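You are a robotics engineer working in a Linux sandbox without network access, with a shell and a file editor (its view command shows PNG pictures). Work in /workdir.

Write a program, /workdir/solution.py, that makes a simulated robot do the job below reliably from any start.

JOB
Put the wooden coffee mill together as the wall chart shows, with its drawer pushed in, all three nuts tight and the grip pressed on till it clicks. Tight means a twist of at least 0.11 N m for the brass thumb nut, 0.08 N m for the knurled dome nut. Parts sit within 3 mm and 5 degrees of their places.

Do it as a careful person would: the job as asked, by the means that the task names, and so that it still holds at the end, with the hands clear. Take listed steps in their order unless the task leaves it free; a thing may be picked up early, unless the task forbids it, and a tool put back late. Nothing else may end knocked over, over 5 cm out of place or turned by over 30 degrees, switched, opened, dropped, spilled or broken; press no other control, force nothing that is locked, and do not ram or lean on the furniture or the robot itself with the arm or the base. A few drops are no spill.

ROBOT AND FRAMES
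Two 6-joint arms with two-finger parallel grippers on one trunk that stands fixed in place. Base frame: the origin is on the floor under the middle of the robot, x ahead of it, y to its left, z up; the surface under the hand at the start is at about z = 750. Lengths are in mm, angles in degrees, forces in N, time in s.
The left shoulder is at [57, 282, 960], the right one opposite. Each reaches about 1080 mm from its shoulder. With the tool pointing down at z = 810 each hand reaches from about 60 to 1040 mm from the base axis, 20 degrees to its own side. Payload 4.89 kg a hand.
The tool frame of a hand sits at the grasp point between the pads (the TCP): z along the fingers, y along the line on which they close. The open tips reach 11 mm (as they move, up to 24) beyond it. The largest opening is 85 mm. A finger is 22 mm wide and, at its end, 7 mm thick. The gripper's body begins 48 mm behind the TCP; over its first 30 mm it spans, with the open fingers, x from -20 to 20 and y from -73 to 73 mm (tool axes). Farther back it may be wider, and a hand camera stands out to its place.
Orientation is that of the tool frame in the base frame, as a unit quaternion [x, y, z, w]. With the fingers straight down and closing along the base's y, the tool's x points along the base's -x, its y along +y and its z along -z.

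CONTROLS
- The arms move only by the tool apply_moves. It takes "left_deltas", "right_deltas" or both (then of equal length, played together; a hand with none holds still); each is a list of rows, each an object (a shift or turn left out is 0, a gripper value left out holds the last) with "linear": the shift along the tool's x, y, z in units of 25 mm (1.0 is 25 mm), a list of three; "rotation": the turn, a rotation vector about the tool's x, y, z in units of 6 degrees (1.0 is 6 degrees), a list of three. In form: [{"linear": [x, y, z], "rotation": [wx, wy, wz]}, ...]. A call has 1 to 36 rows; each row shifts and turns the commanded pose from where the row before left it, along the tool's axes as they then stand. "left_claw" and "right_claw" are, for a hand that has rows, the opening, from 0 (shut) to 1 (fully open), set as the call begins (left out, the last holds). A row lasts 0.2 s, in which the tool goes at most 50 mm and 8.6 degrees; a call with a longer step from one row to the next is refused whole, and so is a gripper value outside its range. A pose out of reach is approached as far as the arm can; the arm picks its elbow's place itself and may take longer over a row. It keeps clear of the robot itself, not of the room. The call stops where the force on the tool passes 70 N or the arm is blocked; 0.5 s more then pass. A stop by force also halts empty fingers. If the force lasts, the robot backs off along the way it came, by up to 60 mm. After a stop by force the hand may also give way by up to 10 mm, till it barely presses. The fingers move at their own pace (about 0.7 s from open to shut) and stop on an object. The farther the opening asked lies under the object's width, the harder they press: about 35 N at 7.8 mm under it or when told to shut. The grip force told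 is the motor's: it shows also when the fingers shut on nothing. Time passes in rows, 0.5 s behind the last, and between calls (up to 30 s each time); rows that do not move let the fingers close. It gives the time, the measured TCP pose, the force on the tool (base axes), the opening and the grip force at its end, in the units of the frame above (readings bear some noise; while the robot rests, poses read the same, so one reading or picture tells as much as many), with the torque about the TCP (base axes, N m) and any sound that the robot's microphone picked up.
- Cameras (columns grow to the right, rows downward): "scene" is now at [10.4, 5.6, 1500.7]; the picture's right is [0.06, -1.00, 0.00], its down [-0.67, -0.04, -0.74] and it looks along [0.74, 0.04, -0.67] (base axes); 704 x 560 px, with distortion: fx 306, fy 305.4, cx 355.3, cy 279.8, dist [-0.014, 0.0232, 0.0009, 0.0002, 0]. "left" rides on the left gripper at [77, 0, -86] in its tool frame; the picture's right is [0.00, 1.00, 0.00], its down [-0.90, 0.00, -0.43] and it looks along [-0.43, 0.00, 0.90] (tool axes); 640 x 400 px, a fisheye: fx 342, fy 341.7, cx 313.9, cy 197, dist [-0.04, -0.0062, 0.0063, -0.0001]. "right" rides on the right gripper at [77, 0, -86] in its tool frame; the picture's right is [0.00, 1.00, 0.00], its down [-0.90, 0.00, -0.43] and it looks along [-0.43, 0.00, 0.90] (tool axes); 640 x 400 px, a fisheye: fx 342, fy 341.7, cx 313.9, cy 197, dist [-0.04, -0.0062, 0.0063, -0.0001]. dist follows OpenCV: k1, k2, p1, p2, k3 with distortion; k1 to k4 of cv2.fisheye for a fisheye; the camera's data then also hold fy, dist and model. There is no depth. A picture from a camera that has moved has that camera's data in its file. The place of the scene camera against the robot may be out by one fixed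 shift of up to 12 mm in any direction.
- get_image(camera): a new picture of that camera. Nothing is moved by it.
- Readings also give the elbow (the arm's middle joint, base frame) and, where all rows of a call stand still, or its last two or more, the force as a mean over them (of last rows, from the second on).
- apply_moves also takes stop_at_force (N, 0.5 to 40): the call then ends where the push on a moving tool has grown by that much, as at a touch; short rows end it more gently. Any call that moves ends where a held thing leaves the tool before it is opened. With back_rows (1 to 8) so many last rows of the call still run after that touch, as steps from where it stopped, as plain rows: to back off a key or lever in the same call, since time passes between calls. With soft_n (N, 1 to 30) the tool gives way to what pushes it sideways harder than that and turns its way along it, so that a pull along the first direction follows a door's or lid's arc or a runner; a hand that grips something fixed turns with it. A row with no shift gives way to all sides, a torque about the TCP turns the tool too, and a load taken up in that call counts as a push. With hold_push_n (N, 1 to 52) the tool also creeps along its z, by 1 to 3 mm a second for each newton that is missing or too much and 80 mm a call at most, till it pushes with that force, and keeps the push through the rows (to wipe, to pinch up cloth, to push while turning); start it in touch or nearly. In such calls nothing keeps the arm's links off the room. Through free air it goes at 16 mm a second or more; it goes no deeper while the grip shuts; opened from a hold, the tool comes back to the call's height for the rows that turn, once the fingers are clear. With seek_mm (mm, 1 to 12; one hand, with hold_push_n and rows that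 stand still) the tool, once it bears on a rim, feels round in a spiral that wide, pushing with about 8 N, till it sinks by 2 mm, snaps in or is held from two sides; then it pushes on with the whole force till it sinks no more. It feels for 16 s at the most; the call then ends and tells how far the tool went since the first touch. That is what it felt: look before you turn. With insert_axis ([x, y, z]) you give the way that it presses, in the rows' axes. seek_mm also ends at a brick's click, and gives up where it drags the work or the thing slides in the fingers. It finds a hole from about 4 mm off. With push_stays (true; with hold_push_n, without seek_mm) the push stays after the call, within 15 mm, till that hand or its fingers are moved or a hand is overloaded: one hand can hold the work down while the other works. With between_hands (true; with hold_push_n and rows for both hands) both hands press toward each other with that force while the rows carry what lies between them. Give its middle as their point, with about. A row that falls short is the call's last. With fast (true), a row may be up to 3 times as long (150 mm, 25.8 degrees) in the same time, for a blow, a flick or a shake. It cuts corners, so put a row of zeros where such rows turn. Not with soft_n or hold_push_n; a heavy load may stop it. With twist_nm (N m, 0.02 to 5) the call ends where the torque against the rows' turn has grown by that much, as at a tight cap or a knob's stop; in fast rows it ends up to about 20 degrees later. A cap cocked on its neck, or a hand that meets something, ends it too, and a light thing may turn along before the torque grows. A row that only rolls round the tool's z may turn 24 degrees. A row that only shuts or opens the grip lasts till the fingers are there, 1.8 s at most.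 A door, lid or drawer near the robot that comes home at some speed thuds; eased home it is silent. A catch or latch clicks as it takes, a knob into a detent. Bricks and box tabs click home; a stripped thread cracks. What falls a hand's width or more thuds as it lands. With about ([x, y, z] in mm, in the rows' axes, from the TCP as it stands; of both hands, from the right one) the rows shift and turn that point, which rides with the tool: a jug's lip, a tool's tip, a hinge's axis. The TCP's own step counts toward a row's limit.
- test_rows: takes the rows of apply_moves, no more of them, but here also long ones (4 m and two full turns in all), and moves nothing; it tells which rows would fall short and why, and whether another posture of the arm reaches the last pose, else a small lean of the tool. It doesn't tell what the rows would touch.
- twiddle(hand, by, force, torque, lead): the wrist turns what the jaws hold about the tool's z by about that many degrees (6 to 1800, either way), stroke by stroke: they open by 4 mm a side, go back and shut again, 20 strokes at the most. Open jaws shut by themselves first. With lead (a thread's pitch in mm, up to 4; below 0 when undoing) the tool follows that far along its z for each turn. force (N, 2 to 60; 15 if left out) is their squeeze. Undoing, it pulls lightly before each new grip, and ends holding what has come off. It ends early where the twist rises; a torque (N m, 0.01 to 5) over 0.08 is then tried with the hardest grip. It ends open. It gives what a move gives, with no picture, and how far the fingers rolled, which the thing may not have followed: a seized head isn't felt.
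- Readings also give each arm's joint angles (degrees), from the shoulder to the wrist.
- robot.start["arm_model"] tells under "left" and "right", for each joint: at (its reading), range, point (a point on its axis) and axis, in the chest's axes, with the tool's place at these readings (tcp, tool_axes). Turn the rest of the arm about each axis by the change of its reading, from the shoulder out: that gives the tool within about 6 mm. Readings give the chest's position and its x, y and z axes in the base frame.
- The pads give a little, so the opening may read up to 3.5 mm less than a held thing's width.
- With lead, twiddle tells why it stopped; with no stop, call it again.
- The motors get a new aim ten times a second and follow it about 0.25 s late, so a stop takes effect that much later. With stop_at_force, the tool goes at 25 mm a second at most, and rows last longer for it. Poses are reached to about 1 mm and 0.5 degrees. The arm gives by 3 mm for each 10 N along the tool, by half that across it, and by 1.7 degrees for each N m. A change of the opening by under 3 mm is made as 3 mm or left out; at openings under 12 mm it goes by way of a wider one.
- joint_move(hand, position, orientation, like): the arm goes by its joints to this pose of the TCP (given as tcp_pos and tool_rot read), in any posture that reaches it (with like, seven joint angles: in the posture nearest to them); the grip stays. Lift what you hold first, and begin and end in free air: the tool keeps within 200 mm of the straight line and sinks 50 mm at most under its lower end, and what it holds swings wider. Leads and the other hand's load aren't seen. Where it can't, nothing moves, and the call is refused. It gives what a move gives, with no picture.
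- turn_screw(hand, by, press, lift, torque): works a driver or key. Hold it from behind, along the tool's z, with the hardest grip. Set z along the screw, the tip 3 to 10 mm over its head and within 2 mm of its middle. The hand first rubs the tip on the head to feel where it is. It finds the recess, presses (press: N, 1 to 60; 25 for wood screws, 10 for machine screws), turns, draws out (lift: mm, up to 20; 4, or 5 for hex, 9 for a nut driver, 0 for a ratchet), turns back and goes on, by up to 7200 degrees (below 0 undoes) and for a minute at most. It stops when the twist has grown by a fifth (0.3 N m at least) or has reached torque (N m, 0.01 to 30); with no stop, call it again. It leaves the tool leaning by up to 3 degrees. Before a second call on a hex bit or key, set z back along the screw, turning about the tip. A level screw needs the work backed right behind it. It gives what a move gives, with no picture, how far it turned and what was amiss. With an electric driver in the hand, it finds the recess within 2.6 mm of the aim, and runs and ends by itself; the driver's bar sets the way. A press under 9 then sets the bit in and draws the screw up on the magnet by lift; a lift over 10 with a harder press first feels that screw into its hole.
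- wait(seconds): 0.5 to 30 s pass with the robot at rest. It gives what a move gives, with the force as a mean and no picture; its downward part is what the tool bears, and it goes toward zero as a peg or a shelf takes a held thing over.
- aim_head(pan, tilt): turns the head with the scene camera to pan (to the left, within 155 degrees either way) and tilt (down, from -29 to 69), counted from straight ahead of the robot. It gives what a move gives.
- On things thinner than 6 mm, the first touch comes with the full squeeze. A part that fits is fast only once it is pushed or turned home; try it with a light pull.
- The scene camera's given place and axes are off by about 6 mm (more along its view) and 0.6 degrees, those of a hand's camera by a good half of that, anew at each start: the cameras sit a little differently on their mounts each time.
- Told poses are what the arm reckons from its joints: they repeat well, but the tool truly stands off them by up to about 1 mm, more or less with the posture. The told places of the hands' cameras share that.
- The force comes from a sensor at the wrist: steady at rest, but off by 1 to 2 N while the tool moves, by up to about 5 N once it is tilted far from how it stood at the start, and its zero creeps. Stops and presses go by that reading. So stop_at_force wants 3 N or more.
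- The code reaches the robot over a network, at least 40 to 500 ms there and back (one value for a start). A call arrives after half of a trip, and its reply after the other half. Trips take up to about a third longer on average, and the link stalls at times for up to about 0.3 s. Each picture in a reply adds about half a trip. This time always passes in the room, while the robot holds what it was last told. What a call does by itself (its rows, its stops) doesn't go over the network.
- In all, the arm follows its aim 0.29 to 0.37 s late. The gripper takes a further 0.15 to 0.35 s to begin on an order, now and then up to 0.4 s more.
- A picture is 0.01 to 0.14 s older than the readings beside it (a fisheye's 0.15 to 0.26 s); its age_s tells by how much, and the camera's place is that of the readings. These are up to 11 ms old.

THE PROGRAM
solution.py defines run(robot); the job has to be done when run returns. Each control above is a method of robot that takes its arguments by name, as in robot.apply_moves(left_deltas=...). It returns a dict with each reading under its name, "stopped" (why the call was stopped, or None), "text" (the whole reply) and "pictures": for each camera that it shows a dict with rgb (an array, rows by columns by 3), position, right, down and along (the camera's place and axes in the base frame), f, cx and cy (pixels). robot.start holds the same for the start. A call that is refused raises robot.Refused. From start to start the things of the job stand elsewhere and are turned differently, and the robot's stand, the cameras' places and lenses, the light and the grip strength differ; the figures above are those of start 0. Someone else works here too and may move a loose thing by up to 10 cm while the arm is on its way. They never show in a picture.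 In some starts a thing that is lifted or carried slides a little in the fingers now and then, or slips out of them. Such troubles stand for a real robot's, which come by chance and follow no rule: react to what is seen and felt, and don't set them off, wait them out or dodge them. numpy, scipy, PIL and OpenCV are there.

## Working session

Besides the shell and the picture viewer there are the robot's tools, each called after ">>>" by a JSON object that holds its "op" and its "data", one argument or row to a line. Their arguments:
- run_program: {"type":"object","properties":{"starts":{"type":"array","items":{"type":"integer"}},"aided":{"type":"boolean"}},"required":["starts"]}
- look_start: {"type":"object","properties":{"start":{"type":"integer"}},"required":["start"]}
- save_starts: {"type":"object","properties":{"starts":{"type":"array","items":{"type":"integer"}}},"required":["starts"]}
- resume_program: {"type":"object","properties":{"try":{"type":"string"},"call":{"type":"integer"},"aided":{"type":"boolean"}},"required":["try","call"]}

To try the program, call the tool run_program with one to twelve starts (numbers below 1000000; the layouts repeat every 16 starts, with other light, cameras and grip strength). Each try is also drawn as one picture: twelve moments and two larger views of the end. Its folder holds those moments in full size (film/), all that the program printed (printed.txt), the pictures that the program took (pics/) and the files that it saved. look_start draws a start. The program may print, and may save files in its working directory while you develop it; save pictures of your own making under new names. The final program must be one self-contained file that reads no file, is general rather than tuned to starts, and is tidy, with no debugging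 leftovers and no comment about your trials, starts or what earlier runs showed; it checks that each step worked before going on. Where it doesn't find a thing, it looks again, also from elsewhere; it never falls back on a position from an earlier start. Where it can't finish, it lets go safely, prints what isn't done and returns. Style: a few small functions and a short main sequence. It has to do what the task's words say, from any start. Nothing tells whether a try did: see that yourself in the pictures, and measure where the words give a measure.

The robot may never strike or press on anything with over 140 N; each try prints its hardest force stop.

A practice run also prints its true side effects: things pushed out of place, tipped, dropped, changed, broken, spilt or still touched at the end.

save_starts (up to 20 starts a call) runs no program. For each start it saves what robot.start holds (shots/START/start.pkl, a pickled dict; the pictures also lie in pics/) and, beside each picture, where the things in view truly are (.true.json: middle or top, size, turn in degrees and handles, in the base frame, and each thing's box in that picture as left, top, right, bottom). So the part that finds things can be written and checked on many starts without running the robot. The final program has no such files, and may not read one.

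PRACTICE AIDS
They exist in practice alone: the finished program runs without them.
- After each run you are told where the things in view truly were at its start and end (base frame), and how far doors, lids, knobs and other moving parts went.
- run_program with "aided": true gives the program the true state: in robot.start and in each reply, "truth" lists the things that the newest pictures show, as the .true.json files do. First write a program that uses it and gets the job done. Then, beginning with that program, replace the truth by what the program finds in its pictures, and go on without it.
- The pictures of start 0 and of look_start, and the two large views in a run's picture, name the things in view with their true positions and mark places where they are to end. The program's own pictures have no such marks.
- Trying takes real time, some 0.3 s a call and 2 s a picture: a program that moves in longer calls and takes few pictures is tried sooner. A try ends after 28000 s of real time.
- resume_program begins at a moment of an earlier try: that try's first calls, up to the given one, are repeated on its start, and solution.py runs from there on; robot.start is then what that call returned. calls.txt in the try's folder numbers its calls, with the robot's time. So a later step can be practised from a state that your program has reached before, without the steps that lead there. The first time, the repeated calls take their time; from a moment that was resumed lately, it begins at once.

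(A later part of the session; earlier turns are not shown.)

```bash
cd /workdir/dev; cat p8_moves.py
```

```text
# ---------------------------------------------------------------- moving parts about


def travel(bench, hand, goal, gap=None, land=True):
    """Takes an empty hand up, across above everything on the way and, with land, down to the goal."""
    route = np.linspace(hand.aim[:2, 3], goal[:2, 3], 20)
    clear = 12 + max([TABLE + 50] + [carry(T, shape.hull)[:, 2].max() for shape, T in bench.things()
                                     if norm(route - carry(T, shape.middle)[:2], axis=1).min() < shape.radius + 90])
    lowest = np.vstack([grid([-11, 11], [0], [24]), grid([-42, 100], [0], [-76])])
    up, over = (hand.within_reach(shift(z=max(0, clear - carry(T, lowest)[:, 2].min())) @ T) for T in (hand.aim, goal))
    for leg, claw in [(up, None), (over, gap)] + [(goal, None)] * land:
        if claw is not None or not np.allclose(leg, hand.aim, atol=.02):
            if not hand.move(*map(hand.within_reach, between(hand.aim, leg, 35)[:-1]), leg, gap=claw):
                raise Mishap(f'the {hand.side} hand did not get to its place')


def bring(bench, hand, goal, land=True):
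    """Carries the load across, no higher than need be, so that it never has far to fall."""
    path, corner = np.array([hand.aim, *between(hand.aim, goal, 10)]), (hand.aim + goal)[:2, 3] / 2 - 350
    heights = cv2.dilate(relief(bench.things(), corner).clip(TABLE + 30), np.ones((51, 51))) + 22
    points = np.vstack([hand_points(hand.load), carry(hand.held, hand.load.shape.hull)])
    safe = path[:, 2, 3] + sunk(points, path, [heights, strange_ground(bench, corner)], corner).max(0)
    way = [hand.within_reach(shift(z=safe[max(0, k - 3):k + 4].max() - path[k, 2, 3]) @ path[k])
           for k in [*range(0, len(path) - 1, 3), len(path) - 1]]
    if not hand.move(*way, *[goal] * land, pace=32):
        raise Mishap(f'the {hand.side} hand did not get to its place')


def park(bench, hand):
    if norm((bench.parking(hand) - hand.aim)[:3, 3]) > 20:
        travel(bench, hand, bench.parking(hand), OPEN)


def on_seat(bench, hand, part):
    """Tells whether a part shows on or over its seat, and counts it as fitted if it is down."""
    view, shape = hand.look(), part.shape
    bench.check_mill(hand, view)
    seat, others = bench.mill.pose @ part.seat, bench.things(part)
    T, _ = best_shift(shape, seat, [view], np.outer(np.arange(part.snug + 4), Z), 1, others)
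    part.pose, score = fit(shape, T, [view], [1, 1, 2, 3, 3, 0 if part.round else 5], others=others)
    core = carry(part.pose, shape.core)
    hidden = np.any([other.hides(carry(inv(T), core), carry(inv(T), view.eye)) for other, T in others], 0)
    there = not hidden.all() and score * paint_share(view, view.painted(part.paint), core[~hidden]) > .17
    height = (carry(part.pose, shape.hull) - carry(seat, shape.hull))[:, 2].max()
    part.fitted = part.seat if there and height < max(part.proud + 6, .7 * part.snug) else None
    return there


def take(bench, hand, part, targets):
    """Picks a part up so that it can be set down at one of the targets; tells whether there is a way to."""
    for looks in range(4):
        grasp, cost = plan_grasp(bench, hand, part, targets)
        if cost > TOO_HARD:
            return False
        top = carry(part.pose, part.shape.hull)[:, 2].max() - carry(grasp, [0, 0, fingertip(part.width)])[2]
        hover = shift(z=top + 28) @ grasp
        if looks == 3 or looks and norm((hover - hand.aim)[:3, 3]) < 15 and norm(rotvec(inv(hover) @ hand.aim)) < 32:
            break
        park(bench, bench.other(hand))
        travel(bench, hand, hover, opening(part))
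        cells, on_mill = bench.cells(carry(part.pose, part.shape.middle), 8, 1.5), part.pose[2, 3] > TABLE + 48
        if not (on_seat(bench, hand, part) if on_mill else bench.find(part, [hand.look()], cells, LIKELY, hunches=[part.pose])):
            raise Mishap(f'the {part.name} is not where it was')
    hand.move(shift(z=top + 12) @ grasp, pace=15)
    if not hand.move(grasp, pace=4, stop_at_force=5) and hand.pose[2, 3] > grasp[2, 3] + 1.5:
        bench.bumps.append((mirrored(finger_boxes(hand.gap)[:1]), hand.pose))
        raise Mishap(f'the fingers met something beside the {part.name}')
    hand.fingers(0)
    if abs(hand.gap - part.width) > 3.5:
        raise Mishap(f'the fingers did not get the {part.name}')
    hand.load, hand.held = part, inv(hand.pose) @ part.pose
    part.pose, part.fitted, bench.bumps = None, None, []
    if not hand.move(shift(z=20) @ hand.aim, pace=5, stop_at_force=7):
        release(hand, 0)
        raise Mishap(f'the {part.name} is stuck')
    return True


def between_pads(hand, T):
    """Tells whether the pads would still bear on the load, were it in the pose T."""
    part = hand.load
    touch = carry(inv(hand.pose) @ T, [[x, y, z] for x, y, _ in part.spots for z in np.linspace(*part.band, 5)])
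    return ((abs(touch[:, 0]) < 14) & (touch[:, 2] < fingertip(part.width) + 3)).any()


def check_load(hand, view):
    """Corrects the load's pose in the hand by a view; tells whether it has stayed put, rather than sagged or swung."""
    shape, T, give = hand.load.shape, hand.pose @ hand.held, [1, .5, 1, .3, 1, .3]
    near, score = fit(shape, T, [view], give, hand.pose)
    sags, pads = np.outer(np.arange(-16, -2), Z), hand.pose @ shift(z=15)
    far = max((best_shift(shape, nudge(T, [0, 0, 0, 0, a, 0], pads), [view], sags, 1) for a in span(8, 4)),
              key=lambda one: one[1])[0]
    far, far_score = fit(shape, far, [view], give, hand.pose)
    sag = carry(near, shape.middle)[2] - carry(far, shape.middle)[2]
    slid = far_score > score + .09 and sag > 2 and between_pads(hand, far)
    hand.held = inv(hand.pose) @ (far if slid else near)
    return not slid


def headroom(bench, part, T):
    """How far above the pose T a part has to be to clear all that is under it."""
    corner = T[:2, 3] - 350
    under = relief([(part.shape, T)], corner) > TABLE
    return relief(bench.things(part), corner)[under].max() - carry(T, part.shape.hull)[:, 2].min()


def handiest(bench, hand, targets):
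    """The index of the target at which the load is best set down."""
    cost = hindrance(bench, hand, hand.load, targets @ inv(hand.held))
    if cost.min() > 4 * TOO_HARD:
        raise Mishap(f'the {hand.load.name} cannot be set down as it is held')
    return cost.argmin()


def line_up(bench, hand):
    """Brings the load just over its seat in steps, looking at it and at the mill; returns the tool pose that seats it."""
    part = hand.load
    for _ in range(4):
        seats = part.seat @ part.twins
        seat = seats[handiest(bench, hand, bench.mill.pose @ shift(z=part.proud) @ seats)]
        bring(bench, hand, bench.mill.pose @ seat @ inv(hand.held), land=False)
        for height in (headroom(bench, part, bench.mill.pose @ seat) + 10, part.snug + 6, part.snug + 2.5):
            view = hand.look()
            if not check_load(hand, view) & bench.check_mill(hand, view):
                break
            goal = bench.mill.pose @ seat @ inv(hand.held)
            if not hand.move(shift(z=height) @ goal, pace=4, stop_at_force=6):
                break
        else:
            return goal
    raise Mishap(f'the {part.name} could not be lined up')


def probe(hand, goal, offsets, force):
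    """Lowers the load at one offset from the goal after the other; yields how far above the goal it comes to rest."""
    above = hand.aim
    for x, y in offsets:
        if not np.allclose(hand.aim, shift(x, y) @ above):
            hand.move(shift(z=above[2, 3] - hand.aim[2, 3]) @ hand.aim, shift(x, y) @ above, pace=5)
        hand.move(shift(x, y, -9) @ goal, pace=1.5, stop_at_force=force)
        yield hand.pose[2, 3] - goal[2, 3]


def all_round(radius, count):
    return [radius * turn(z=360 * k / count)[:2, 0] for k in range(count)]


def lower(hand, goal, force):
    """Lowers the load to the goal; where it catches, it is tried all round and at last felt in. Tells whether it is down."""
    if any(height < 5.5 for height in probe(hand, goal, [(0, 0), *all_round(1.2, 5), (0, 0)], force)):
        return True
    hand.move(hand.aim, hold_push_n=9, seek_mm=3, insert_axis=(-hand.aim[2, :3]).tolist())
    return hand.pose[2, 3] < goal[2, 3] + 5.5 and check_load(hand, hand.look())


def find_thread(hand, goal, force):
    """A nut sinks only a little onto its thread, so it is first set down off centre for comparison."""
    heights = []
    for height in probe(hand, goal, [5 * goal[:2, 1], (0, 0), *all_round(1.7, 6), *all_round(3.2, 11)], force):
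        if heights and height < np.median(heights) - .7:
            return True
        heights.append(height)
    return False


def release(hand, rise):
    hand.fingers(opening(hand.give_up_load()))
    if rise:
        hand.move(shift(z=rise) @ hand.aim, pace=15)


def rests_aside(bench, hand, part, tilt):
    spot = bench.free_spot(hand, part)
    rests = part.resting(tilt)
    return spot @ (rests[0] @ part.twins if part.round and tilt == 0 else np.array(rests + [T @ turn(z=180) for T in rests] * part.round))


def put_aside(bench, hand, tilt):
    """Sets the load down on a free spot."""
    targets = rests_aside(bench, hand, hand.load, tilt)
    target = targets[handiest(bench, hand, targets)]
    bring(bench, hand, shift(z=15) @ target @ inv(hand.held))
    check_load(hand, hand.look())
    hand.move(shift(z=-8) @ target @ inv(hand.held), pace=3, stop_at_force=4)
    part = hand.load
    release(hand, 35)
    part.pose = target


def move_aside(bench, part, tilts):
    """Moves a part to a free spot, at the first of the tilts that can be had."""
    hand = bench.nearer_hand(part.pose)
    for tilt in tilts:
        if take(bench, hand, part, rests_aside(bench, hand, part, tilt)):
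            return put_aside(bench, hand, tilt)
    raise Mishap(f'there is no way to take the {part.name}')


def fetch(bench, part, targets):
    """Takes a part for one of the targets, by way of a free spot if it lies badly; returns the hand."""
    for _ in range(3):
        hand = bench.nearer_hand(part.pose)
        if take(bench, hand, part, targets):
            return hand
        move_aside(bench, part, (0, 90))
    raise Mishap(f'the {part.name} could not be turned the right way up')


def tour(bench, height):
    """Views of the trays and the table before them."""
    views = []
    for hand in bench.hands:
        park(bench, bench.other(hand))
        for x, y in ((-170, 110), (-50, 177)):
            travel(bench, hand, shift(x, y * hand.outward, height) @ bench.middle @ tool(0), OPEN)
            views.append(hand.look())
    return views


def look_for(bench, part):
    """Searches round the place where a part was last, and then the whole table."""
    views = []
    if part.pose is not None:
        last, hand = part.pose[:3, 3], bench.nearer_hand(part.pose)
        park(bench, bench.other(hand))
        if part.snug and part.seat is not None and norm((bench.mill.pose @ part.seat)[:2, 3] - last[:2]) < 15:
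            travel(bench, hand, bench.mill.pose @ shift(*part.seat[:3, 3] + [0, 0, 70]) @ tool(0), OPEN, land=False)
            if on_seat(bench, hand, part):
                return
        for x in (-60, -150):
            travel(bench, hand, hand.within_reach(shift(last[0] + x, last[1], TABLE + 180) @ tool(0)), OPEN, land=False)
            views.append(hand.look())
            if bench.find(part, views, bench.cells(last, 130, 2.5), SURE):
                return
    if not bench.find(part, views + tour(bench, 220), bench.cells(bench.middle[:3, 3] - [80, 0, 0], 340, 2.5), LIKELY):
        raise Mishap(f'the {part.name} is nowhere to be seen')
```

```bash
cd /workdir/dev; cat p9_job.py
```

```text
# ---------------------------------------------------------------- the steps of the job


def survey(bench):
    """Finds the mill, the trays and the parts."""
    views = [hand.look() for hand in bench.hands]
    travel(bench, bench.left, shift(480, 330, 1050) @ tool(0))
    for x, y in ((600, 0), (500, -120), (680, 60)):
        travel(bench, bench.right, shift(x, y, 1050) @ tool(0))
        views.append(bench.right.look())
        if bench.find_mill(views, (770, 0), 300):
            break
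    else:
        raise Mishap('the mill is nowhere to be seen')
    bench.middle = shift(*bench.mill.pose[:3, 3])
    for height in (175, 230):
        views = bench.first_views = tour(bench, height)
        bench.trays = [find_tray(views[1]), find_tray(views[3])]
        if None not in bench.trays:
            break
    else:
        raise Mishap('a tray is nowhere to be seen')
    bench.find_mill(views, bench.mill.pose[:3, 3], 40)
    cells = bench.cells(bench.middle[:3, 3] - [45, 0, 0], 290, 2.5)
    by_ease = sorted(bench.parts, key=lambda part: (part.paint is STEEL, -part.shape.radius if part.width > 25 else 0))
    for need, lies in ((SURE, 1), (LIKELY, None)):
        for part in by_ease:
            if part.pose is None:
                bench.find(part, views, cells[bench.laid_out(cells)], need, part.lies[:lies])
    bench.stands = [(stand, part.pose) for stand, shape in ((SOCKET, SPINDLE), (RIBS, BRIDGE))
                    for part in bench.parts if part.shape is shape and part.pose is not None]


def workplace(bench):
    """Where the mill is best worked on: drawn out from between the trays."""
    left, right = (carry(T, shape.hull) for shape, T in bench.trays)
    x = min(bench.mill.pose[0, 3], min(left[:, 0].min(), right[:, 0].min()) - 22)
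    place = shift(x, (left[:, 1].min() + right[:, 1].max()) / 2, TABLE)
    while max(hand.stretch(place @ shift(z=250) @ DOWN) for hand in bench.hands) > .95:
        place = shift(-10) @ place
    return place


def clear_lane(bench, part):
    """Moves a part off the table before the mill."""
    x, y, z = carry(inv(workplace(bench)), carry(part.pose, part.shape.middle))
    if x > -250 and abs(y) < 125 and not bench.on_tray(part.pose[None, :3, 3])[0]:
        move_aside(bench, part, (round(lean(part.pose) / 90) * 90, 0))


def draw_mill_out(bench, mill):
    """Slides the mill to the workplace by its top plate, one finger in the hole."""
    place = workplace(bench)
    hand = min(bench.hands, key=lambda hand: hand.stretch(mill.pose @ shift(z=160) @ DOWN))
    hold = shift(-39.5, 0, 73 + fingertip(41)) @ tool(-90 * hand.outward)
    park(bench, bench.other(hand))
    for _ in range(3):
        travel(bench, hand, mill.pose @ shift(z=70) @ hold, 56)
        if bench.check_mill(hand, hand.look()):
            if norm((mill.pose - place)[:3, 3]) < 20:
                return
            hand.move(mill.pose @ shift(z=20) @ hold, pace=20)
            if not hand.move(mill.pose @ hold, pace=4, stop_at_force=6):
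                raise Mishap('the fingers met something on the mill')
            hand.fingers(0)
            if abs(hand.gap - 40) < 5:
                hand.move(place @ hold, pace=10)
                moved = hand.pose @ inv(hold)
                mill.pose = shift(*moved[:2, 3], TABLE) @ turn(z=heading(moved[:3, 0]))
            hand.fingers(56)
    raise Mishap('the mill could not be drawn out')


def look_at_front(bench, hand):
    park(bench, bench.other(hand))
    travel(bench, hand, bench.mill.pose @ shift(-140, 0, 130) @ tool(0, 20))
    view = hand.look()
    bench.check_mill(hand, view)
    return view


def drawer_gap(bench, hand, drawer):
    """How far the drawer stands out of the mill."""
    view = look_at_front(bench, hand)
    home, others = bench.mill.pose @ drawer.seat, [(BODY, bench.mill.pose)]
    T, _ = best_shift(DRAWER, home, [view], np.outer(np.arange(-120, 2), home[:3, 0]), 1, others)
    T, score = fit(DRAWER, T, [view], [3, 1, 1, 0, 2, 2], others=others)
    if score < LIKELY:
        drawer.pose, drawer.fitted = T, None
        raise Mishap('the drawer is not in the mill')
    drawer.fitted = inv(bench.mill.pose) @ T
    return (drawer.seat - drawer.fitted)[0, 3]


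def carry_drawer_in(bench, drawer):
    """Carries the drawer half way into the mill, which the hand hides meanwhile; returns the hand.

    It fits closely, so its far end is set on the sill first and then laid against one wall, a corner ahead."""
    def far_end_at(x, y, z, yaw=0):
        return bench.mill.pose @ shift(x, y, z) @ turn(z=yaw) @ shift(-92.5) @ inv(hand.held)

    look_at_front(bench, bench.nearer_hand(drawer.pose))
    hand = fetch(bench, drawer, [bench.mill.pose @ shift(-106, 0, 12)])
    beside = np.clip((inv(bench.mill.pose) @ hand.pose @ hand.held)[1, 3], -150, 150)
    bring(bench, hand, far_end_at(-88, beside, 15), land=False)
    bring(bench, hand, far_end_at(-88, 3, 15))
    check_load(hand, hand.look())
    for place in ((-57.5, 3, 15), (-57.5, 3, 11.6), (-54, 3, 12.1, 6), (-54, -1.2, 12.1, 6), (-47, -1.2, 12.1), (-44, 0, 13)):
        hand.move(far_end_at(*place), pace=3)
    for _ in range(4):
        hand.move(far_end_at(-2, 0, 13), pace=2, stop_at_force=3.5)
        if norm((hand.pose - far_end_at(-2, 0, 13))[:3, 3]) < 5:
            release(hand, 0)
            hand.move(shift(-25, 0, 50) @ hand.aim, pace=15)
            return hand
    hand.move(far_end_at(-88, 0, 13), pace=8)
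    raise Mishap('the drawer caught on the mill')


def slide_drawer_in(bench, drawer):
    """Puts the drawer into the mill, if it is not there yet, and pushes it home with the fingertips.

    They rise as they push, to lift a front that has sagged."""
    def tips_at(x, z):
        return bench.mill.pose @ shift(x, 0, z) @ tool(0, 30) @ shift(z=-fingertip(0))

    hand = carry_drawer_in(bench, drawer) if drawer.fitted is None else bench.left
    for allowed in (1.8, 3, 3):
        gap = drawer_gap(bench, hand, drawer)
        if gap < allowed:
            return
        hand.move(tips_at(-104 - gap, 70), gap=0)
        hand.move(tips_at(-104 - gap, 19), pace=12)
        hand.move(tips_at(-86.5, 29), pace=3, stop_at_force=4)
        hand.move(shift(-15, 0, 30) @ hand.aim, pace=15, gap=OPEN)
    raise Mishap('the drawer does not go home')


def set_on(bench, part, force=4):
    """Fetches a part and sets it on its seat; returns the hand, open round it."""
    hand = fetch(bench, part, bench.mill.pose @ shift(z=part.proud) @ part.seat @ part.twins)
    for _ in range(2):
        if (find_thread if part.pitch else lower)(hand, line_up(bench, hand), force):
            release(hand, 0)
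            return hand
        hand.move(shift(z=15) @ hand.aim, pace=5)
    raise Mishap(f'the {part.name} does not go on')


def stack(bench, part):
    """Sets a part on, lifts the hand off and makes sure by a look that the part is down."""
    if part.fitted is None:
        hand = set_on(bench, part)
        rise = headroom(bench, part, bench.mill.pose @ part.seat) + part.shape.hull[:, 2].max() + 12
        hand.move(shift(z=rise) @ hand.aim, pace=15)
        if not on_seat(bench, hand, part) or part.fitted is None:
            raise Mishap(f'the {part.name} is not on its seat')


def over(bench, part, height, gap, yaw=0.):
    """The tool pose with the fingertips, that far apart, that high above a part's seat."""
    return shift(*carry(bench.mill.pose @ part.seat, [0, 0, height + fingertip(gap)])) @ tool(yaw)


def touch_top(bench, hand, part, yaw=0.):
    """Sets the shut fingertips on a part; returns how far it stands above its seat."""
    top = over(bench, part, part.shape.hull[:, 2].max(), 0, yaw)
    travel(bench, hand, shift(z=22) @ top, 0)
    hand.move(shift(z=-7) @ top, pace=2, stop_at_force=4)
    return hand.pose[2, 3] - top[2, 3]


def turn_nut(bench, hand, nut, torque, rounds):
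    """Turns a nut down its thread, by 1000 degrees a round; tells whether the twist has reached the torque."""
    travel(bench, hand, over(bench, nut, 36, nut.width), nut.width + 10)
    bench.check_mill(hand, hand.look())
    hand.move(over(bench, nut, 30, nut.width), pace=8)
    for _ in range(rounds):
        hand.move(over(bench, nut, 7.5, nut.width), pace=4, stop_at_force=5)
        report = hand.twiddle(by=1000, lead=nut.pitch, torque=torque)
        if 'hold nothing' in report:
            nut.pose = nut.fitted = None
            raise Mishap(f'the {nut.name} has come off')
        if 'torque asked' in report:
            return True
    return False


def check_nut(bench, hand, nut, tight):
    height = touch_top(bench, hand, nut)
    hand.move(shift(z=25) @ hand.aim, pace=10)
    if height > 3 or not tight:
        raise Mishap(f'the {nut.name} does not go down tight')


def start_thumb_nut(bench, nut):
    """Runs a nut down to just above the bridge, which would tip if one end were tightened alone."""
    stack(bench, nut)
    turn_nut(bench, free_hand_at(bench, nut), nut, .15, 2)


def tighten_thumb_nut(bench, nut):
    stack(bench, nut)
    hand = free_hand_at(bench, nut)
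    check_nut(bench, hand, nut, turn_nut(bench, hand, nut, .15, 4))


def free_hand_at(bench, part):
    """The hand on the side of a part's seat, with the other one out of its way."""
    hand = bench.nearer_hand(bench.mill.pose @ part.seat)
    park(bench, bench.other(hand))
    return hand


def screw_dome_nut_on(bench, nut):
    """The left hand stops the spindle from turning: it pinches the setting wheel towards the left thumb nut."""
    left, right = bench.hands
    pinch = shift(8, 22.3, 146) @ tool(0, 80) @ shift(z=-fingertip(74))
    stack(bench, nut)
    park(bench, left)
    travel(bench, right, over(bench, nut, 50, nut.width, 60), nut.width + 10)
    bench.check_mill(right, right.look())
    travel(bench, left, bench.mill.pose @ shift(-85) @ pinch, OPEN)
    try:
        left.move(bench.mill.pose @ pinch, pace=5, stop_at_force=5)
        left.fingers(0)
        if abs(left.gap - 72) > 5:
            raise Mishap('the setting wheel could not be held')
        tight = turn_nut(bench, right, nut, .14, 5)
    finally:
        left.fingers(OPEN)
        left.move(bench.mill.pose @ shift(-85) @ pinch, pace=15)
    check_nut(bench, right, nut, tight)


def find_crank(bench, hand, crank):
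    """Looks down on the crank, which turns freely with the spindle; returns its heading on the mill."""
    nut, grip = bench.parts[-2:]
    travel(bench, hand, bench.mill.pose @ shift(10, -40, 260) @ tool(90), OPEN)
    view = hand.look()
    bench.check_mill(hand, view)
    shape = Shape(*CRANK.pieces, Lathe(DOME_NUT.pieces[0].outline, shift(z=9)),
                  *[Lathe(GRIP.pieces[0].outline, shift(68, 0, 5.7))] * (grip.fitted is not None))
    hub, others = bench.mill.pose @ shift(z=crank.seat[2, 3]), bench.things(crank, nut, grip)
    T = max((best_shift(shape, hub @ turn(z=a), [view], np.zeros((1, 3)), 2, others) for a in range(-180, 180, 2)),
            key=lambda one: one[1])[0]
    T, score = fit(shape, T, [view], [1.5, 1.5, .5, 1, 1, 4], pivot=np.zeros(3), others=others)
    if score < LIKELY:
        raise Mishap('the crank does not show on the mill')
    crank.fitted = inv(bench.mill.pose) @ T
    grip.seat = crank.fitted @ shift(68, 0, 8.7)
    return heading(crank.fitted[:3, 0])


def point_crank(bench):
    """Turns the spindle by the dome nut until the crank points to the right, as on the chart."""
    hand, (crank, nut) = bench.right, bench.parts[-3:-1]
    park(bench, bench.left)
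    for allowed in (1.5, 1.5, 2, 3, 4):
        off = wrap(-90 - find_crank(bench, hand, crank))
        if abs(off) < allowed:
            return
        hand.move(over(bench, nut, 40, nut.width, 20 - off / 2), gap=nut.width + 10)
        hand.move(over(bench, nut, 4, nut.width, 20 - off / 2), pace=5, stop_at_force=5)
        hand.fingers(0)
        hand.move(over(bench, nut, 4, nut.width, 20 + off / 2), pace=4)
        hand.fingers(nut.width + 10)
    raise Mishap('the crank does not point to the right')


def press_grip_on(bench, grip):
    """Sets the grip on the crank's pin and presses on its top, harder and harder, till it snaps in."""
    def snapped():
        return 'snap' in bench.left.heard + bench.right.heard

    if grip.fitted is None:
        point_crank(bench)
        bench.left.heard = bench.right.heard = ''
        set_on(bench, grip, 12)
    hand = free_hand_at(bench, grip)
    there = abs(touch_top(bench, hand, grip, 45)) < 4.5
    for push in (15, 22, 30, 40, 52):
        if there and not snapped():
            hand.move(*[hand.aim] * 10, hold_push_n=push)
    hand.move(shift(z=25) @ hand.aim, pace=10)
    grip.fitted = grip.seat if there and snapped() else None
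    point_crank(bench)
    if grip.fitted is None:
        raise Mishap('the grip has not clicked on')


def free_hands(bench):
    """Sets down what a hand still holds, and lifts the hands off the work."""
    for hand in bench.hands:
        if hand.load:
            travel(bench, bench.other(hand), bench.other(hand).home)
            put_aside(bench, hand, round(lean(hand.pose @ hand.held) / 90) * 90)
        elif hand.gap < 60:
            hand.fingers(hand.gap + 9)


def persist(bench, step, part):
    """Does a step, trying again after a mishap."""
    for tries in range(6):
        try:
            if tries:
                free_hands(bench)
            if part is not bench.mill and part.fitted is None and (tries or part.pose is None):
                look_for(bench, part)
            return step(bench, part)
        except Mishap as mishap:
            print('Mishap:', mishap)
    raise Mishap(f'giving up on the {part.name}')


def run(robot):
    bench = Bench(robot)
    drawer, spindle, ring, hopper, bridge, left_nut, right_nut, spacer, wheel, crank, dome_nut, grip = bench.parts
    steps = [*[(clear_lane, part) for part in bench.parts], (draw_mill_out, bench.mill), (slide_drawer_in, drawer),
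             (stack, spindle), (stack, ring), (stack, hopper), (stack, bridge),
             (start_thumb_nut, left_nut), (start_thumb_nut, right_nut),
             (tighten_thumb_nut, right_nut), (tighten_thumb_nut, left_nut),
             (stack, spacer), (stack, wheel), (stack, crank), (screw_dome_nut_on, dome_nut),
             (press_grip_on, grip), (slide_drawer_in, drawer)]
    try:
        survey(bench)
        for step, part in steps:
            persist(bench, step, part)
        print('The coffee mill is put together.')
    except (Mishap, robot.Refused) as trouble:
        print('Not done:', trouble)
    with suppress(Mishap, robot.Refused):
        free_hands(bench)
        for hand in bench.hands:
            travel(bench, hand, hand.home, OPEN)
```

```bash
cd /workdir/dev; cat x_debug.py x_drop.py x_tools.py x_resume.py off.py sv.py lg.sh edit.py; cat runs.txt | tail -30; ls ../runs
```

```text
def wrapf(name, before=None, after=None, owner=None):
    f = getattr(owner, name) if owner else globals()[name]
    def g(*a, **k):
        before and before(*a, **k); r = f(*a, **k); after and after(r, *a, **k); return r
    g.__name__ = name
    setattr(owner, name, g) if owner else globals().__setitem__(name, g)
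B = [None]; FITS = []; FOUND = []
def terr(part, T):
    ts = [t for t in SPY[0].truth if t['name'] == TRUE[part.name]]
    if not ts or T is None: return ''
    c = carry(T, part.shape.middle); t = min(ts, key=lambda t: norm(c - t['centre']))
    return 'ERR %s (true z%s yaw %s tilt %s)' % ((c - t['centre']).round(1), t['foot_top_z'][0], t['yaw'], t['tilt'])
def shot(v, items, tag): overlay(v, items, 'o%03d_%s' % (SPY[0].pic, tag.replace(' ', '_')))
wrapf('fit', after=lambda r, shape, T, views, *a, **k: FITS.append((shape, r[0], r[1], views, T)))
wrapf('search', after=lambda r, *a, **k: FOUND.__setitem__(slice(None), r))
def found(r, bench, part, views, cells, need, *a, **k):
    log('  find', part.name, r, 'need', need, [round(float(s), 2) for T, s in FOUND[:4]], P(part.pose if r else FOUND[0][0]), terr(part, part.pose if r else FOUND[0][0]))
    if len(views) == 1 and FOUND[0][0] is not None: shot(views[0], [(part.shape, part.pose if r else FOUND[0][0])], 'find_' + part.name)
wrapf('find', after=found, owner=Bench)
wrapf('find_mill', after=lambda r, b, *a, **k: log('  find_mill', r, [round(float(s), 2) for T, s in FOUND[:3]], P(b.mill.pose), terr(b.mill, b.mill.pose)), owner=Bench)
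def checked_mill(r, b, hand, view):
    f = FITS[0]; log('  mill', r, '%.2f' % f[2], 'moved', (f[1] - f[4])[:2, 3], P(b.mill.pose), terr(b.mill, b.mill.pose))
    shot(view, ([(hand.load.shape, hand.pose @ hand.held)] if hand.load else []) + [(BODY, b.mill.pose)] + [(p.shape, b.mill.pose @ p.fitted) for p in b.parts if p.fitted is not None], 'mill')
wrapf('check_mill', before=lambda *a: FITS.clear(), after=checked_mill, owner=Bench)
def checked_load(r, hand, view):
    was = FITS[0][4]; d = inv(hand.pose) @ (hand.pose @ hand.held) @ inv(was) @ hand.pose; m = carry(inv(hand.pose) @ was, hand.load.shape.middle)
    log('  load', hand.load.name, r, [round(f[2], 2) for f in FITS], 'shift', carry(d, m) - m, 'turn', rotvec(d), 'gap', hand.gap, terr(hand.load, hand.pose @ hand.held))
    if not r or FITS[0][2] < .3: shot(view, [(hand.load.shape, hand.pose @ hand.held), (hand.load.shape, was)], 'load')
wrapf('check_load', before=lambda *a: FITS.clear(), after=checked_load)
wrapf('plan_grasp', after=lambda r, bench, hand, part, targets: log('  plan', part.name, hand.side, '%.1f' % r[1], *([H(r[0]), 'tips', carry(inv(part.pose) @ r[0], [0, 0, fingertip(part.width)])] if r[0] is not None else [])))
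wrapf('lower', after=lambda r, hand, goal, *a: log('  lower', r, H(goal), 'off', (hand.pose - goal)[:3, 3], 'F', hand.force))
wrapf('find_thread', after=lambda r, hand, goal, *a: log('  thread', r, H(goal), 'off', (hand.pose - goal)[:3, 3], 'F', hand.force))
def seated(r, bench, hand, part):
    f = FITS[-1]; log('  seated', part.name, r, part.fitted is not None, '%.2f' % f[2], P(inv(bench.mill.pose @ part.seat) @ f[1]), terr(part, bench.mill.pose @ part.seat))
wrapf('on_seat', after=seated)
wrapf('touch_top', after=lambda r, bench, hand, part, *a: log('  touch', part.name, '%.1f' % r))
wrapf('drawer_gap', after=lambda r, bench, hand, part: log('  gap %.1f' % r, '%.2f' % FITS[-1][2], terr(part, bench.mill.pose @ part.seat)))
STRAYS = {}
def strays(v, hand):
    for t in SPY[0].truth:
        if t['name'] not in TRUE.values():
            key = min([k for k in STRAYS if k[0] == t['name'] and norm(np.subtract(STRAYS[k], t['centre'])) < 20] or [(t['name'], len(STRAYS))], key=lambda k: norm(np.subtract(STRAYS.get(k, t['centre']), t['centre'])))
            if key in STRAYS and 1.5 < norm(np.subtract(STRAYS[key], t['centre'])) and 'ball' not in t['name']: log('  STRAY', t['name'], STRAYS[key], '->', t['centre'])
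            STRAYS[key] = t['centre']
wrapf('look', after=strays, owner=Hand)
COUNT, LOOKS, HOME = [0], [], [os.path.basename(os.getcwd()), None]
wrapf('look', after=lambda v, hand: LOOKS.append((v.pose, hand.side)), owner=Hand)
def begin(bench, step, part):
    B[0] = bench; COUNT[0] += 1
    if 'STATE' in globals(): HOME[:] = STATE['run'], STATE['views']
    elif HOME[1] is None: HOME[1] = [(side, k + 2, pose) for k, (pose, side) in enumerate(LOOKS) if any(v.pose is pose for v in bench.first_views)]
    if step is not clear_lane:
        log('STEP', step.__name__, part.name, 'wall %.0f' % (time.time() - T0))
        hs = [h.__dict__.pop('robot') for h in bench.hands]; fv = bench.first_views
        for v in fv: v.spread = {}
        try: pickle.dump(dict(n=SPY[0].n, count=COUNT[0] - 1, run=HOME[0], views=HOME[1], mill=bench.mill.pose, parts=[(p.pose, p.fitted, p.seat) for p in bench.parts], hands=[{k: v for k, v in h.__dict__.items() if k not in ('reply', 'load')} for h in bench.hands],
                              trays=[(s.hull.max(0), T) for s, T in bench.trays], middle=bench.middle, stands=[T for s, T in bench.stands]), open('s%03d.pkl' % SPY[0].n, 'wb'))
        finally:
            for h, r in zip(bench.hands, hs): h.robot = r
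wrapf('persist', before=begin)
_init = Mishap.__init__
def mishap(s, *a): _init(s, *a); log('MISHAP', *a, '| last fit %.2f' % FITS[-1][2] if FITS else '')
Mishap.__init__ = mishap
T0 = time.time()
_run = run
def run(robot):
    SPY[0] = Spy(robot)
    try: _run(SPY[0])
    finally: log('END wall %.0f' % (time.time() - T0))
# ---- practice only: lets go of each part once while it is carried
START = int(HOME[0].split('start')[1]); RNG = np.random.default_rng(START); DROPPED, ARMED = set(), []
def arm(bench, hand, goal, land=True):
    name = hand.load.name
    if START >= 200 and name not in DROPPED and goal[2, 3] > TABLE + 60 and RNG.random() < .8: ARMED.append((hand, RNG.uniform(.05, .65)))
    if goal[2, 3] > TABLE + 60: DROPPED.add(name)
wrapf('bring', before=arm)
def dropping(s, **k):
    call = Spy.__getattr__(s, 'apply_moves')
    if not ARMED: return call(**k)
    hand, share = ARMED.pop(); key, claw = hand.side + '_deltas', hand.side + '_claw'; rows = k[key]; cut = max(1, int(share * len(rows)))
    r = call(**{key: rows[:cut]}); log('DROP', hand.load.name, 'row', cut, 'of', len(rows), np.array(r[hand.side + '_tcp_pos']))
    call(**{key: rows[cut:], claw: min(1, (hand.load.width + 6) / 85)})
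    return call(**{key: [{}], claw: 0})
Spy.apply_moves = dropping

# ---- development only
import pickle, os, time
np.set_printoptions(precision=1, suppress=True, linewidth=170)
class Spy:
    def __init__(s, robot, base=0):
        s.robot, s.start, s.n, s.last, s.t, s.truth = robot, robot.start, base, robot.start, 0, []
        s.Refused = robot.Refused
    def __getattr__(s, name):
        def call(**k):
            r = getattr(s.robot, name)(**k); s.n += 1; s.last = r; s.t = r.get('t', s.t)
            if name == 'get_image': s.truth = r.get('truth', []); s.pic = s.n
            elif extra(r['text']):
                side = k.get('hand') or ('left' if 'left_deltas' in k else 'right')
                log('   ', name, {a: b for a, b in k.items() if 'deltas' not in a and a != 'insert_axis'}, np.array(r[side + '_tcp_pos']), 'F', np.array(r[side + '_force']), '|', extra(r['text']))
            return r
        return call
def extra(text):
    return ' / '.join(l for l in text.split('\n') if l.strip() and not l.startswith(('left_', 'right_', 'chest', 'head pan', 't:', 'left joints', 'right joints', 'stops so far'))).replace('the force on the tool changed by as much as was asked; the commanded pose now lies on the row\'s line, as far along as the tool got', 'touch').replace('; the commanded pose is now the measured one', '')[:400]
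SPY = [None]
LOG = []
def log(*a):
    LOG.append(('#%d t%.0f ' % (SPY[0].n, SPY[0].t) if SPY[0] else '') + ' '.join(map(str, a)))
    with open('log.txt', 'a') as f: f.write(LOG[-1] + '\n')
def P(T): return 'None' if T is None else '%s%s' % (T[:3, 3].round(1), rotvec(T).round(1))
def H(T): return '%s y%.0f t%.0f' % (T[:3, 3].round(), wrap(heading(T[:3, 1]) - 90), np.degrees(np.arctan2(-T[2, 0], -T[2, 2])))
def overlay(v, items, name, scale=2):
    im = cv2.resize((255 * np.clip(v.colour[..., ::-1] * .8, 0, 1) ** .65).astype(np.uint8), None, fx=scale, fy=scale, interpolation=cv2.INTER_CUBIC)
    for k, (s, T) in enumerate(items):
        for q in v.outline(s, T, [(a, b) for a, b in items if b is not T])[1]:
            cv2.circle(im, tuple(((q + .5) * scale - .5).round().astype(int)), 1, [(255, 0, 255), (255, 255, 0), (0, 255, 0)][min(k, 2)], -1)
    cv2.imwrite(name + '.jpg', im)
TRUE = {'body': 'coffee mill body', 'drawer': 'grounds drawer', 'bridge': 'black bridge', 'spindle': 'mill spindle', 'grinding ring': 'grinding ring', 'hopper': 'copper hopper',
        'spacer': 'white spacer', 'setting wheel': 'setting wheel', 'crank': 'mill crank', 'left thumb nut': 'brass thumb nut', 'right thumb nut': 'brass thumb nut', 'dome nut': 'knurled dome nut', 'grip': 'wooden crank grip'}
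# ---- resume from a pickled step: build.sh x_resume.py after setting RESUME in /workdir/dev/resume.txt ("run call")
import glob, json
RUN, N = open('/workdir/dev/resume.txt').read().split()[:2]
STATE = pickle.load(open('/workdir/runs/%s/s%03d.pkl' % (RUN, int(N)), 'rb'))
def _campose(p):
    T = shift(*p['position']); T[:3, :3] = Rotation.from_matrix(np.column_stack([p[k] for k in ('right', 'down', 'along')])).as_matrix(); return T
def _hand_init(s, robot, side):
    s.__dict__.update(STATE['hands'][side == 'right']); s.robot, s.load, s.reply = robot, None, robot.start
    s.__dict__.setdefault('home', shift(560, 250 * s.outward, 1080) @ DOWN); s.note(robot.start)
Hand.__init__ = _hand_init
def survey(bench):
    SPY[0].n = int(N); bench.mill.pose, bench.middle = STATE['mill'], STATE['middle']
    for p, (pose, fitted, seat) in zip(bench.parts, STATE['parts']): p.pose, p.fitted, p.seat = pose, fitted, seat
    for (x, y, z), T in STATE['trays']:
        rims = [Box([s * (x - 3.5), -y, 0], [s * x, y, RIM - TABLE]) for s in (-1, 1)] + [Box([-x, s * (y - 3.5), 0], [x, s * y, RIM - TABLE]) for s in (-1, 1)]
        bench.trays.append((Shape(Box([-x, -y, 0], [x, y, TRAY - TABLE]), *rims), T))
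    for side, k, pose in STATE['views']:
        f = sorted(glob.glob('/workdir/runs/%s/pics/*_[lr]*.png' % STATE['run']))[k]; p = json.load(open(f[:-4] + '.json')); p['rgb'] = cv2.imread(f)[..., ::-1].copy()
        h = bench.hands[side == 'right']; bench.first_views.append(View(p, pose, h.white, [(mirrored(finger_boxes(85)), pose @ inv(h.mount))]))
    bench.stands = list(zip((SOCKET, RIBS), STATE.get('stands', [])))
    COUNT[0] = 0
_persist = persist
def persist(bench, step, part):
    if COUNT[0] < STATE['count']: COUNT[0] += 1
    else: _persist(bench, step, part)
"""Offline helpers: rebuild views of a run."""
import glob, json, sys, time, re
for f in sorted(glob.glob('/workdir/dev/p[1-9]*.py')) + ['/workdir/dev/x_tools.py']: exec(compile(open(f).read(), f, 'exec'))
_s = pickle.load(open('/workdir/shots/0/start.pkl', 'rb'))
def campose(p):
    T = shift(*p['position']); T[:3, :3] = Rotation.from_matrix(np.column_stack([p[k] for k in ('right', 'down', 'along')])).as_matrix(); return T
_T = shift(*_s['left_tcp_pos']); _T[:3, :3] = Rotation.from_quat(_s['left_tool_rot']).as_matrix()
NOMINAL = inv(_T) @ campose(_s['pictures']['left'])
def picture(run, n, side=None):
    f = glob.glob('/workdir/runs/%s/pics/%03d_%s.png' % (run, n, side or '[lr]*'))[0]
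    p = json.load(open(f[:-4] + '.json')); p['rgb'] = cv2.imread(f)[..., ::-1].copy(); p['side'] = f.split('_')[-1][:-4]; return p
HANDS = {}
def hand_of(run, side):
    if (run, side) not in HANDS:
        h = Hand.__new__(Hand); p = picture(run, 0, side); h.pose = campose(p) @ inv(NOMINAL); h.calibrate(p); h.side, h.outward, h.load = side, 1 if side == 'left' else -1, None; HANDS[run, side] = h
    return HANDS[run, side]
def view_of(run, n, gap=85):
    p = picture(run, n); h = hand_of(run, p['side']); h.pose = campose(p) @ inv(NOMINAL)
    v = View(p, h.pose @ h.mount, h.white, [(mirrored(finger_boxes(gap)), h.pose)]); v.tool = h.pose; return v
def numbers(run): return sorted({int(os.path.basename(f)[:3]) for f in glob.glob('/workdir/runs/%s/pics/*_[lr]*.png' % run)} - {0})
def pic(run, call):
    """The picture number of a get_image call."""
    calls = [int(l.split()[0]) for l in open('/workdir/runs/%s/calls.txt' % run) if 'get_image' in l]
    return numbers(run)[calls.index(call)]
"""Offline survey on the saved pictures of runs; compares with the truth of the layout."""
import sys, types
exec(open('/workdir/dev/off.py').read())
def true_things(s):
    T = {}
    for c in ('scene', 'left', 'right'):
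        for t in json.load(open(f'/workdir/shots/{s % 16}/pics/000_{c}.true.json'))['things']: T[(t['name'], tuple(t['centre']))] = t
    return list(T.values())
def tour_views(run):
    ns = numbers(run); sides = [picture(run, n)['side'] for n in ns[:10]]
    k = [i for i in range(2, 8) if sides[i:i + 4] == ['left', 'left', 'right', 'right']][0]
    return [view_of(run, n) for n in ns[k:k + 4]]
def bench_of(run):
    s = int(run.split('start')[1]); TT = true_things(s)
    b = Bench.__new__(Bench); b.mill, b.parts = Part('body', BODY, WOOD, twins=[0]), mill_parts(); b.bumps = []
    views = b.first_views = tour_views(run); c = [t for t in TT if t['name'] == TRUE['body']][0]['centre']
    b.middle = shift(c[0], c[1], TABLE); b.trays = [find_tray(views[1]), find_tray(views[3])]; b.find_mill(views, c, 40)
    return b, views, TT
def nearest(TT, part, T):
    c = carry(T, part.shape.middle); t = min(TT, key=lambda t: norm(c - t['centre'])); return t['name'], norm(c - t['centre'])
if __name__ == '__main__':
  for run in sys.argv[1:]:
    b, views, TT = bench_of(run); cells = b.cells(b.middle[:3, 3] - [45, 0, 0], 290, 2.5); cells = cells[b.laid_out(cells)]
    for part in b.parts:
        if part.name in ('spacer', 'dome nut'):
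            found = search(part, views, cells, b.things(part), part.resting(*part.lies[0]))
            best = {}
            for T, sc in found[:-1]:
                n, d = nearest(TT, part, T); best.setdefault(n if d < 14 else 'x%d' % d, round(sc, 2))
            print(run, '%-14s' % part.name, {k: float(v) for k, v in list(best.items())[:4]})
#!/bin/bash
# lg.sh run from to : compact log lines between two call numbers
awk -v a=$2 -v b=$3 '{n=substr($1,2)+0; if (n>=a && n<=b) print}' /workdir/runs/$1/log.txt | sed -e "s/{'hand'.*torque': \(0\.[0-9]*\)}/\1/" -e 's/the twist at the wrist rose to the torque asked for/TIGHT/' -e 's/apply_moves //' -e "s/'stop_at_force'/saf/" -e 's/stopped in row/row/' -e 's/  */ /g' | cut -c1-${4:-190}
def sub(f, a, b, n=1):
    s=open('/workdir/dev/'+f).read(); assert s.count(a)>=1, (f,a); open('/workdir/dev/'+f,'w').write(s.replace(a,b) if n==0 else s.replace(a,b,n))
019_start32 019_start35 019_start40 019_start44 023_start64 023_start65 023_start70 023_start71 023_start73 023_start74 023_start75 023_start79 025_start82 025_start83 025_start84 025_start88 025_start91 025_start92 025_start93 025_start94 026_start101 026_start102 026_start103 026_start105 026_start107 026_start82 026_start96 026_start97 027_start108 027_start109 027_start110 027_start111 027_start112 027_start113 027_start114 027_start115 027_start116 027_start123
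002_start1
003_start0
004_start11
005_start11
006_start11
007_start11
008_start11
009_start11
010_start11
011_start11
012_start11
013_start11
014_start11
015_start11
016_start11
017_start16
017_start17
017_start18
017_start19
017_start20
017_start21
017_start22
017_start23
017_start24
017_start25
017_start26
017_start27
018_start28
018_start29
018_start30
018_start31
019_start32
019_start35
019_start40
019_start44
020_start35
020_start38
020_start40
020_start44
021_start48
021_start55
021_start59
021_start61
022_start61
023_start64
023_start65
023_start70
023_start71
023_start73
023_start74
023_start75
023_start79
024_start71
025_start82
025_start83
025_start84
025_start88
025_start91
025_start92
025_start93
025_start94
026_start101
026_start102
026_start103
026_start105
026_start107
026_start82
026_start96
026_start97
027_start108
027_start109
027_start110
027_start111
027_start112
027_start113
027_start114
027_start115
027_start116
027_start123
028_start111
029_start108
029_start109
029_start110
029_start200
029_start201
029_start202
029_start203
029_start204
029_start205
029_start206
029_start207
```

```bash
cd /workdir/runs; for d in 02[3-8]_*; do n=$(grep -c -i "slipped" $d/printed.txt); [ $n -gt 0 ] && { echo "== $d"; grep -i "mishap\|not done\|together" $d/printed.txt | cut -c1-110 | tr '\n' ';'; echo; }; done; head -3 027_start111/calls.txt | cut -c1-300
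```

```text
== 023_start64
Mishap: the drawer caught on the mill;Mishap: the drawer caught on the mill;Mishap: the drawer caught on the mill;Mishap: the drawer caught on the mill;Mishap: the grip does not click;Mishap: the grip does not click;Mishap: the right hand did not get to its place;Mishap: the grip does not click;Mishap: the grip does not click;Mishap: the grip slipped out of the fingers;Not done: giving up on the grip;
== 023_start65
Mishap: the left thumb nut is not where it was;Mishap: the left thumb nut slipped out of the fingers;The coffee mill is put together.;
== 023_start70
Mishap: the drawer slipped out of the fingers;Mishap: the drawer slipped out of the fingers;The coffee mill is put together.;
== 023_start73
Mishap: the drawer caught on the mill;Mishap: the setting wheel slipped out of the fingers;The coffee mill is put together.;
== 025_start83
Mishap: the grip slipped out of the fingers;The coffee mill is put together.;
== 025_start91
Mishap: the bridge is not on its seat;Mishap: the left thumb nut slipped out of the fingers;Mishap: the grip slipped out of the fingers;Mishap: the grip is nowhere to be seen;Mishap: the grip is nowhere to be seen;Mishap: the grip is nowhere to be seen;Mishap: the grip is nowhere to be seen;Mishap: the grip is nowhere to be seen;Not done: giving up on the grip;
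== 025_start94
Mishap: the drawer slipped out of the fingers;Mishap: the bridge slipped out of the fingers;Mishap: the crank slipped out of the fingers;Mishap: the fingers did not get the dome nut;The coffee mill is put together.;
== 026_start101
Mishap: the grip slipped out of the fingers;The coffee mill is put together.;
== 027_start109
Mishap: the grinding ring slipped out of the fingers;Mishap: the grip does not go on;The coffee mill is put together.;
== 027_start111
Mishap: the right thumb nut slipped out of the fingers;Mishap: the left hand did not get to its place;Mishap: the left hand did not get to its place;Mishap: the left hand did not get to its place;Mishap: the left hand did not get to its place;Mishap: the left hand did not get to its place;Not done: giving up on the right thumb nut;
== 027_start113
Mishap: the drawer slipped out of the fingers;The coffee mill is put together.;
== 027_start115
Mishap: the bridge slipped out of the fingers;Mishap: the fingers met something beside the bridge;Mishap: there is no way to take the bridge;Mishap: there is no way to take the bridge;Mishap: there is no way to take the bridge;Mishap: there is no way to take the bridge;Not done: giving up on the bridge;
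== 027_start116
Mishap: the setting wheel slipped out of the fingers;The coffee mill is put together.;
1 0.8 s get_image
2 1.0 s get_image
3 3.1 s apply_moves
```

```bash
cd /workdir/runs; for d in 02[3-8]_*; do [ -f $d/log.txt ] && grep -B2 -A1 "MISHAP.*slipped" $d/log.txt | cut -c1-260 | sed "s/^/$d /"; done | head -90
```

```text
023_start64 #778 t1716   plan grip right 4.4 [ 565. -120.  779.] y15 t-28 tips [ 4.6 -0.2 15.5]
023_start64 #784 t1727     apply_moves {} [605.1 -66.2 978.7] F [-0.1 -0.1 -0.1] | heard: thud / stopped in row 4 (right hand): the held thing left the tool
023_start64 #784 t1727 MISHAP the grip slipped out of the fingers | last fit 0.67
023_start64 #784 t1727 MISHAP giving up on the grip | last fit 0.67
023_start65 #193 t432   plan left thumb nut left 2.1 [653. 206. 779.] y-45 t0 tips [-0.  -0.   5.1]
023_start65 #198 t444     apply_moves {} [653.1 206.  963.9] F [-0.2  0.4  0.2] | heard: thud / stopped in row 5 (left hand): the held thing left the tool
023_start65 #198 t444 MISHAP the left thumb nut slipped out of the fingers | last fit 0.55
023_start65 #202 t450   find left thumb nut True need 0.4 [0.57, 0.47, 0.46, 0.45] [654.9 203.9 750. ][0. 0. 0.] ERR [-0.  -1.1  0. ] (true z750.0 yaw -140.0 tilt 0)
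023_start70 #63 t131   plan drawer left 3.1 [806.  92. 799.] y-1 t15 tips [ 26.4 -40.   21.8]
023_start70 #69 t143     apply_moves {} [571.5 -96.2 946.9] F [-1.2 -0.9 -0.6] | heard: thud / stopped in row 10 (left hand): the held thing left the tool
023_start70 #69 t143 MISHAP the drawer slipped out of the fingers | last fit 0.66
023_start70 #73 t148   find drawer True need 0.4 [0.48, 0.48, 0.35, 0.35] [542.2 -23.4 750. ][ 0.   0.  80.3] ERR [-0.3 -1.1  0.2] (true z750.0 yaw -10.0 tilt 0)
023_start70 --
023_start70 #80 t162   plan drawer left 3.4 [507.   5. 793.] y80 t15 tips [27.1 40.  19.5]
023_start70 #85 t173     apply_moves {} [506.8   5.4 939. ] F [0.6 0.5 0. ] | stopped in row 4 (left hand): the held thing left the tool
023_start70 #85 t173 MISHAP the drawer slipped out of the fingers | last fit 0.03
023_start70 #89 t178   find drawer True need 0.4 [0.48, 0.48, 0.43, 0.42] [540.9 -21.3 750. ][ 0.   0.  78.8] ERR [-0.7 -0.2  0.2] (true z750.0 yaw -11.0 tilt 0)
023_start73 #349 t897   plan setting wheel right 3.7 [715.   4. 780.] y90 t0 tips [0.  0.  2.4]
023_start73 #354 t905     apply_moves {} [713.7   2.8 937.2] F [-1.1 -0.6  0.5] | stopped in row 5 (right hand): the held thing left the tool
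023_start73 #354 t905 MISHAP the setting wheel slipped out of the fingers | last fit 0.79
023_start73 #358 t910   find setting wheel True need 0.4 [0.73, 0.0] [713.2   3.6 754. ][0. 0. 0.] ERR [-0.7 -0.4  0.4] (true z754.0 yaw -91.0 tilt 0)
025_start83 #432 t1208   plan grip right 11.9 [ 614. -158.  779.] y39 t-28 tips [ 3.8 -0.  19.9]
025_start83 #436 t1216     apply_moves {'stop_at_force': 7} [ 614.3 -158.   799.2] F [-0.4  0.4 -1.3] | stopped in row 5 (right hand): the held thing left the tool
025_start83 #436 t1216 MISHAP the grip slipped out of the fingers | last fit 0.51
025_start83 #440 t1221   find grip True need 0.4 [0.48, 0.46, 0.45, 0.33] [ 582.8 -182.2  763.7][-31.5  87.5  30.6] ERR [-1.5 -0.7  0.2] (true z749.0 yaw 130.0 tilt 90)
025_start91 #194 t355   mill True 0.69 moved [ 1.  -2.2] [583.8  14.4 750. ][0.  0.  0.1] ERR [ 0.8 -1.6  1. ] (true z750.0 yaw -90.0 tilt 0)
025_start91 #195 t358     apply_moves {'stop_at_force': 6} [584.2  62.5 935.4] F [ 0.2 -0.5  1.2] | stopped in row 9 (left hand): the held thing left the tool
025_start91 #195 t358 MISHAP the left thumb nut slipped out of the fingers | last fit 0.69
025_start91 #199 t362   mill True 0.71 moved [0.7 2.3] [584.5  16.7 750. ][0.  0.  0.8] ERR [1.5 0.7 1. ] (true z750.0 yaw -90.0 tilt 0)
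025_start91 --
025_start91 #434 t1187   plan grip right 7.5 [ 489. -229.  777.] y39 t45 tips [ 2.3  0.  19.8]
025_start91 #440 t1198     apply_moves {} [ 531.2 -145.4  978.4] F [-0.2  0.1 -0.4] | heard: thud / stopped in row 6 (right hand): the held thing left the tool
025_start91 #440 t1198 MISHAP the grip slipped out of the fingers | last fit 0.81
025_start91 #441 t1200     apply_moves {'right_claw': 0.10588235294117647} [ 531.5 -145.2  978.3] F [ 0.   0.3 -0.2] | heard: thud, thud, thud, thud
025_start94 #55 t146   load drawer False [0.28, 0.55] shift [ 2.3 -0.2 15.2] turn [-0.  -0.8  0.4] gap 4.8 ERR [ 0.9  0.2 -1.9] (true z750.0 yaw -91.0 tilt 1)
025_start94 #62 t159     apply_moves {'stop_at_force': 3.5} [571.3 -69.6 821.4] F [0.2 0.6 0. ] | stopped in row 3 (left hand): touch
025_start94 #62 t159 MISHAP the drawer slipped out of the fingers | last fit 0.55
025_start94 #66 t165   find drawer True need 0.4 [0.51, 0.35, 0.31, 0.31] [542.3 -31.6 750. ][0.  0.  4.2] ERR [-0.1 -0.2  0.2] (true z750.0 yaw -86.0 tilt 0)
025_start94 --
025_start94 #177 t399   plan bridge left 6.9 [794.  86. 788.] y-0 t0 tips [-0.  -0.   3.2]
025_start94 #182 t409     apply_moves {} [793.6  86.7 909. ] F [-0.4  0.2  0.7] | stopped in row 4 (left hand): the held thing left the tool
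025_start94 #182 t409 MISHAP the bridge slipped out of the fingers | last fit 0.60
025_start94 #186 t414   find bridge True need 0.4 [0.66, 0.66, 0.66, 0.66] [797.2  85.6 754. ][ 0.   0.  -0.5] ERR [ 3.2 -0.4 -7. ] (true z761.0 yaw 0.0 tilt 0)
025_start94 --
025_start94 #384 t1093   plan crank right 4.9 [ 814. -164.  780.] y-90 t0 tips [24.  -0.   2.1]
025_start94 #388 t1103     apply_moves {'stop_at_force': 7} [ 813.6 -164.1  801.1] F [-0.5  0.   0.1] | stopped in row 5 (right hand): the held thing left the tool
025_start94 #388 t1103 MISHAP the crank slipped out of the fingers | last fit 0.76
025_start94 #392 t1110   find crank True need 0.4 [0.65, 0.55, 0.54, 0.0] [ 813.7 -138.   754. ][  0.   0. -88.] ERR [ 0.9 -0.4  0. ] (true z754.0 yaw -88.0 tilt 0)
026_start101 #368 t1063   plan grip right 7.8 [ 646. -233.  779.] y1 t31 tips [ 3.8 -0.  19.8]
026_start101 #373 t1073     apply_moves {} [ 661.3 -167.5  954.5] F [-0.4 -0.1 -1. ] | heard: thud / stopped in row 12 (right hand): the held thing left the tool
026_start101 #373 t1073 MISHAP the grip slipped out of the fingers | last fit 0.67
026_start101 #377 t1077   find grip False need 0.4 [0.0] None 
```

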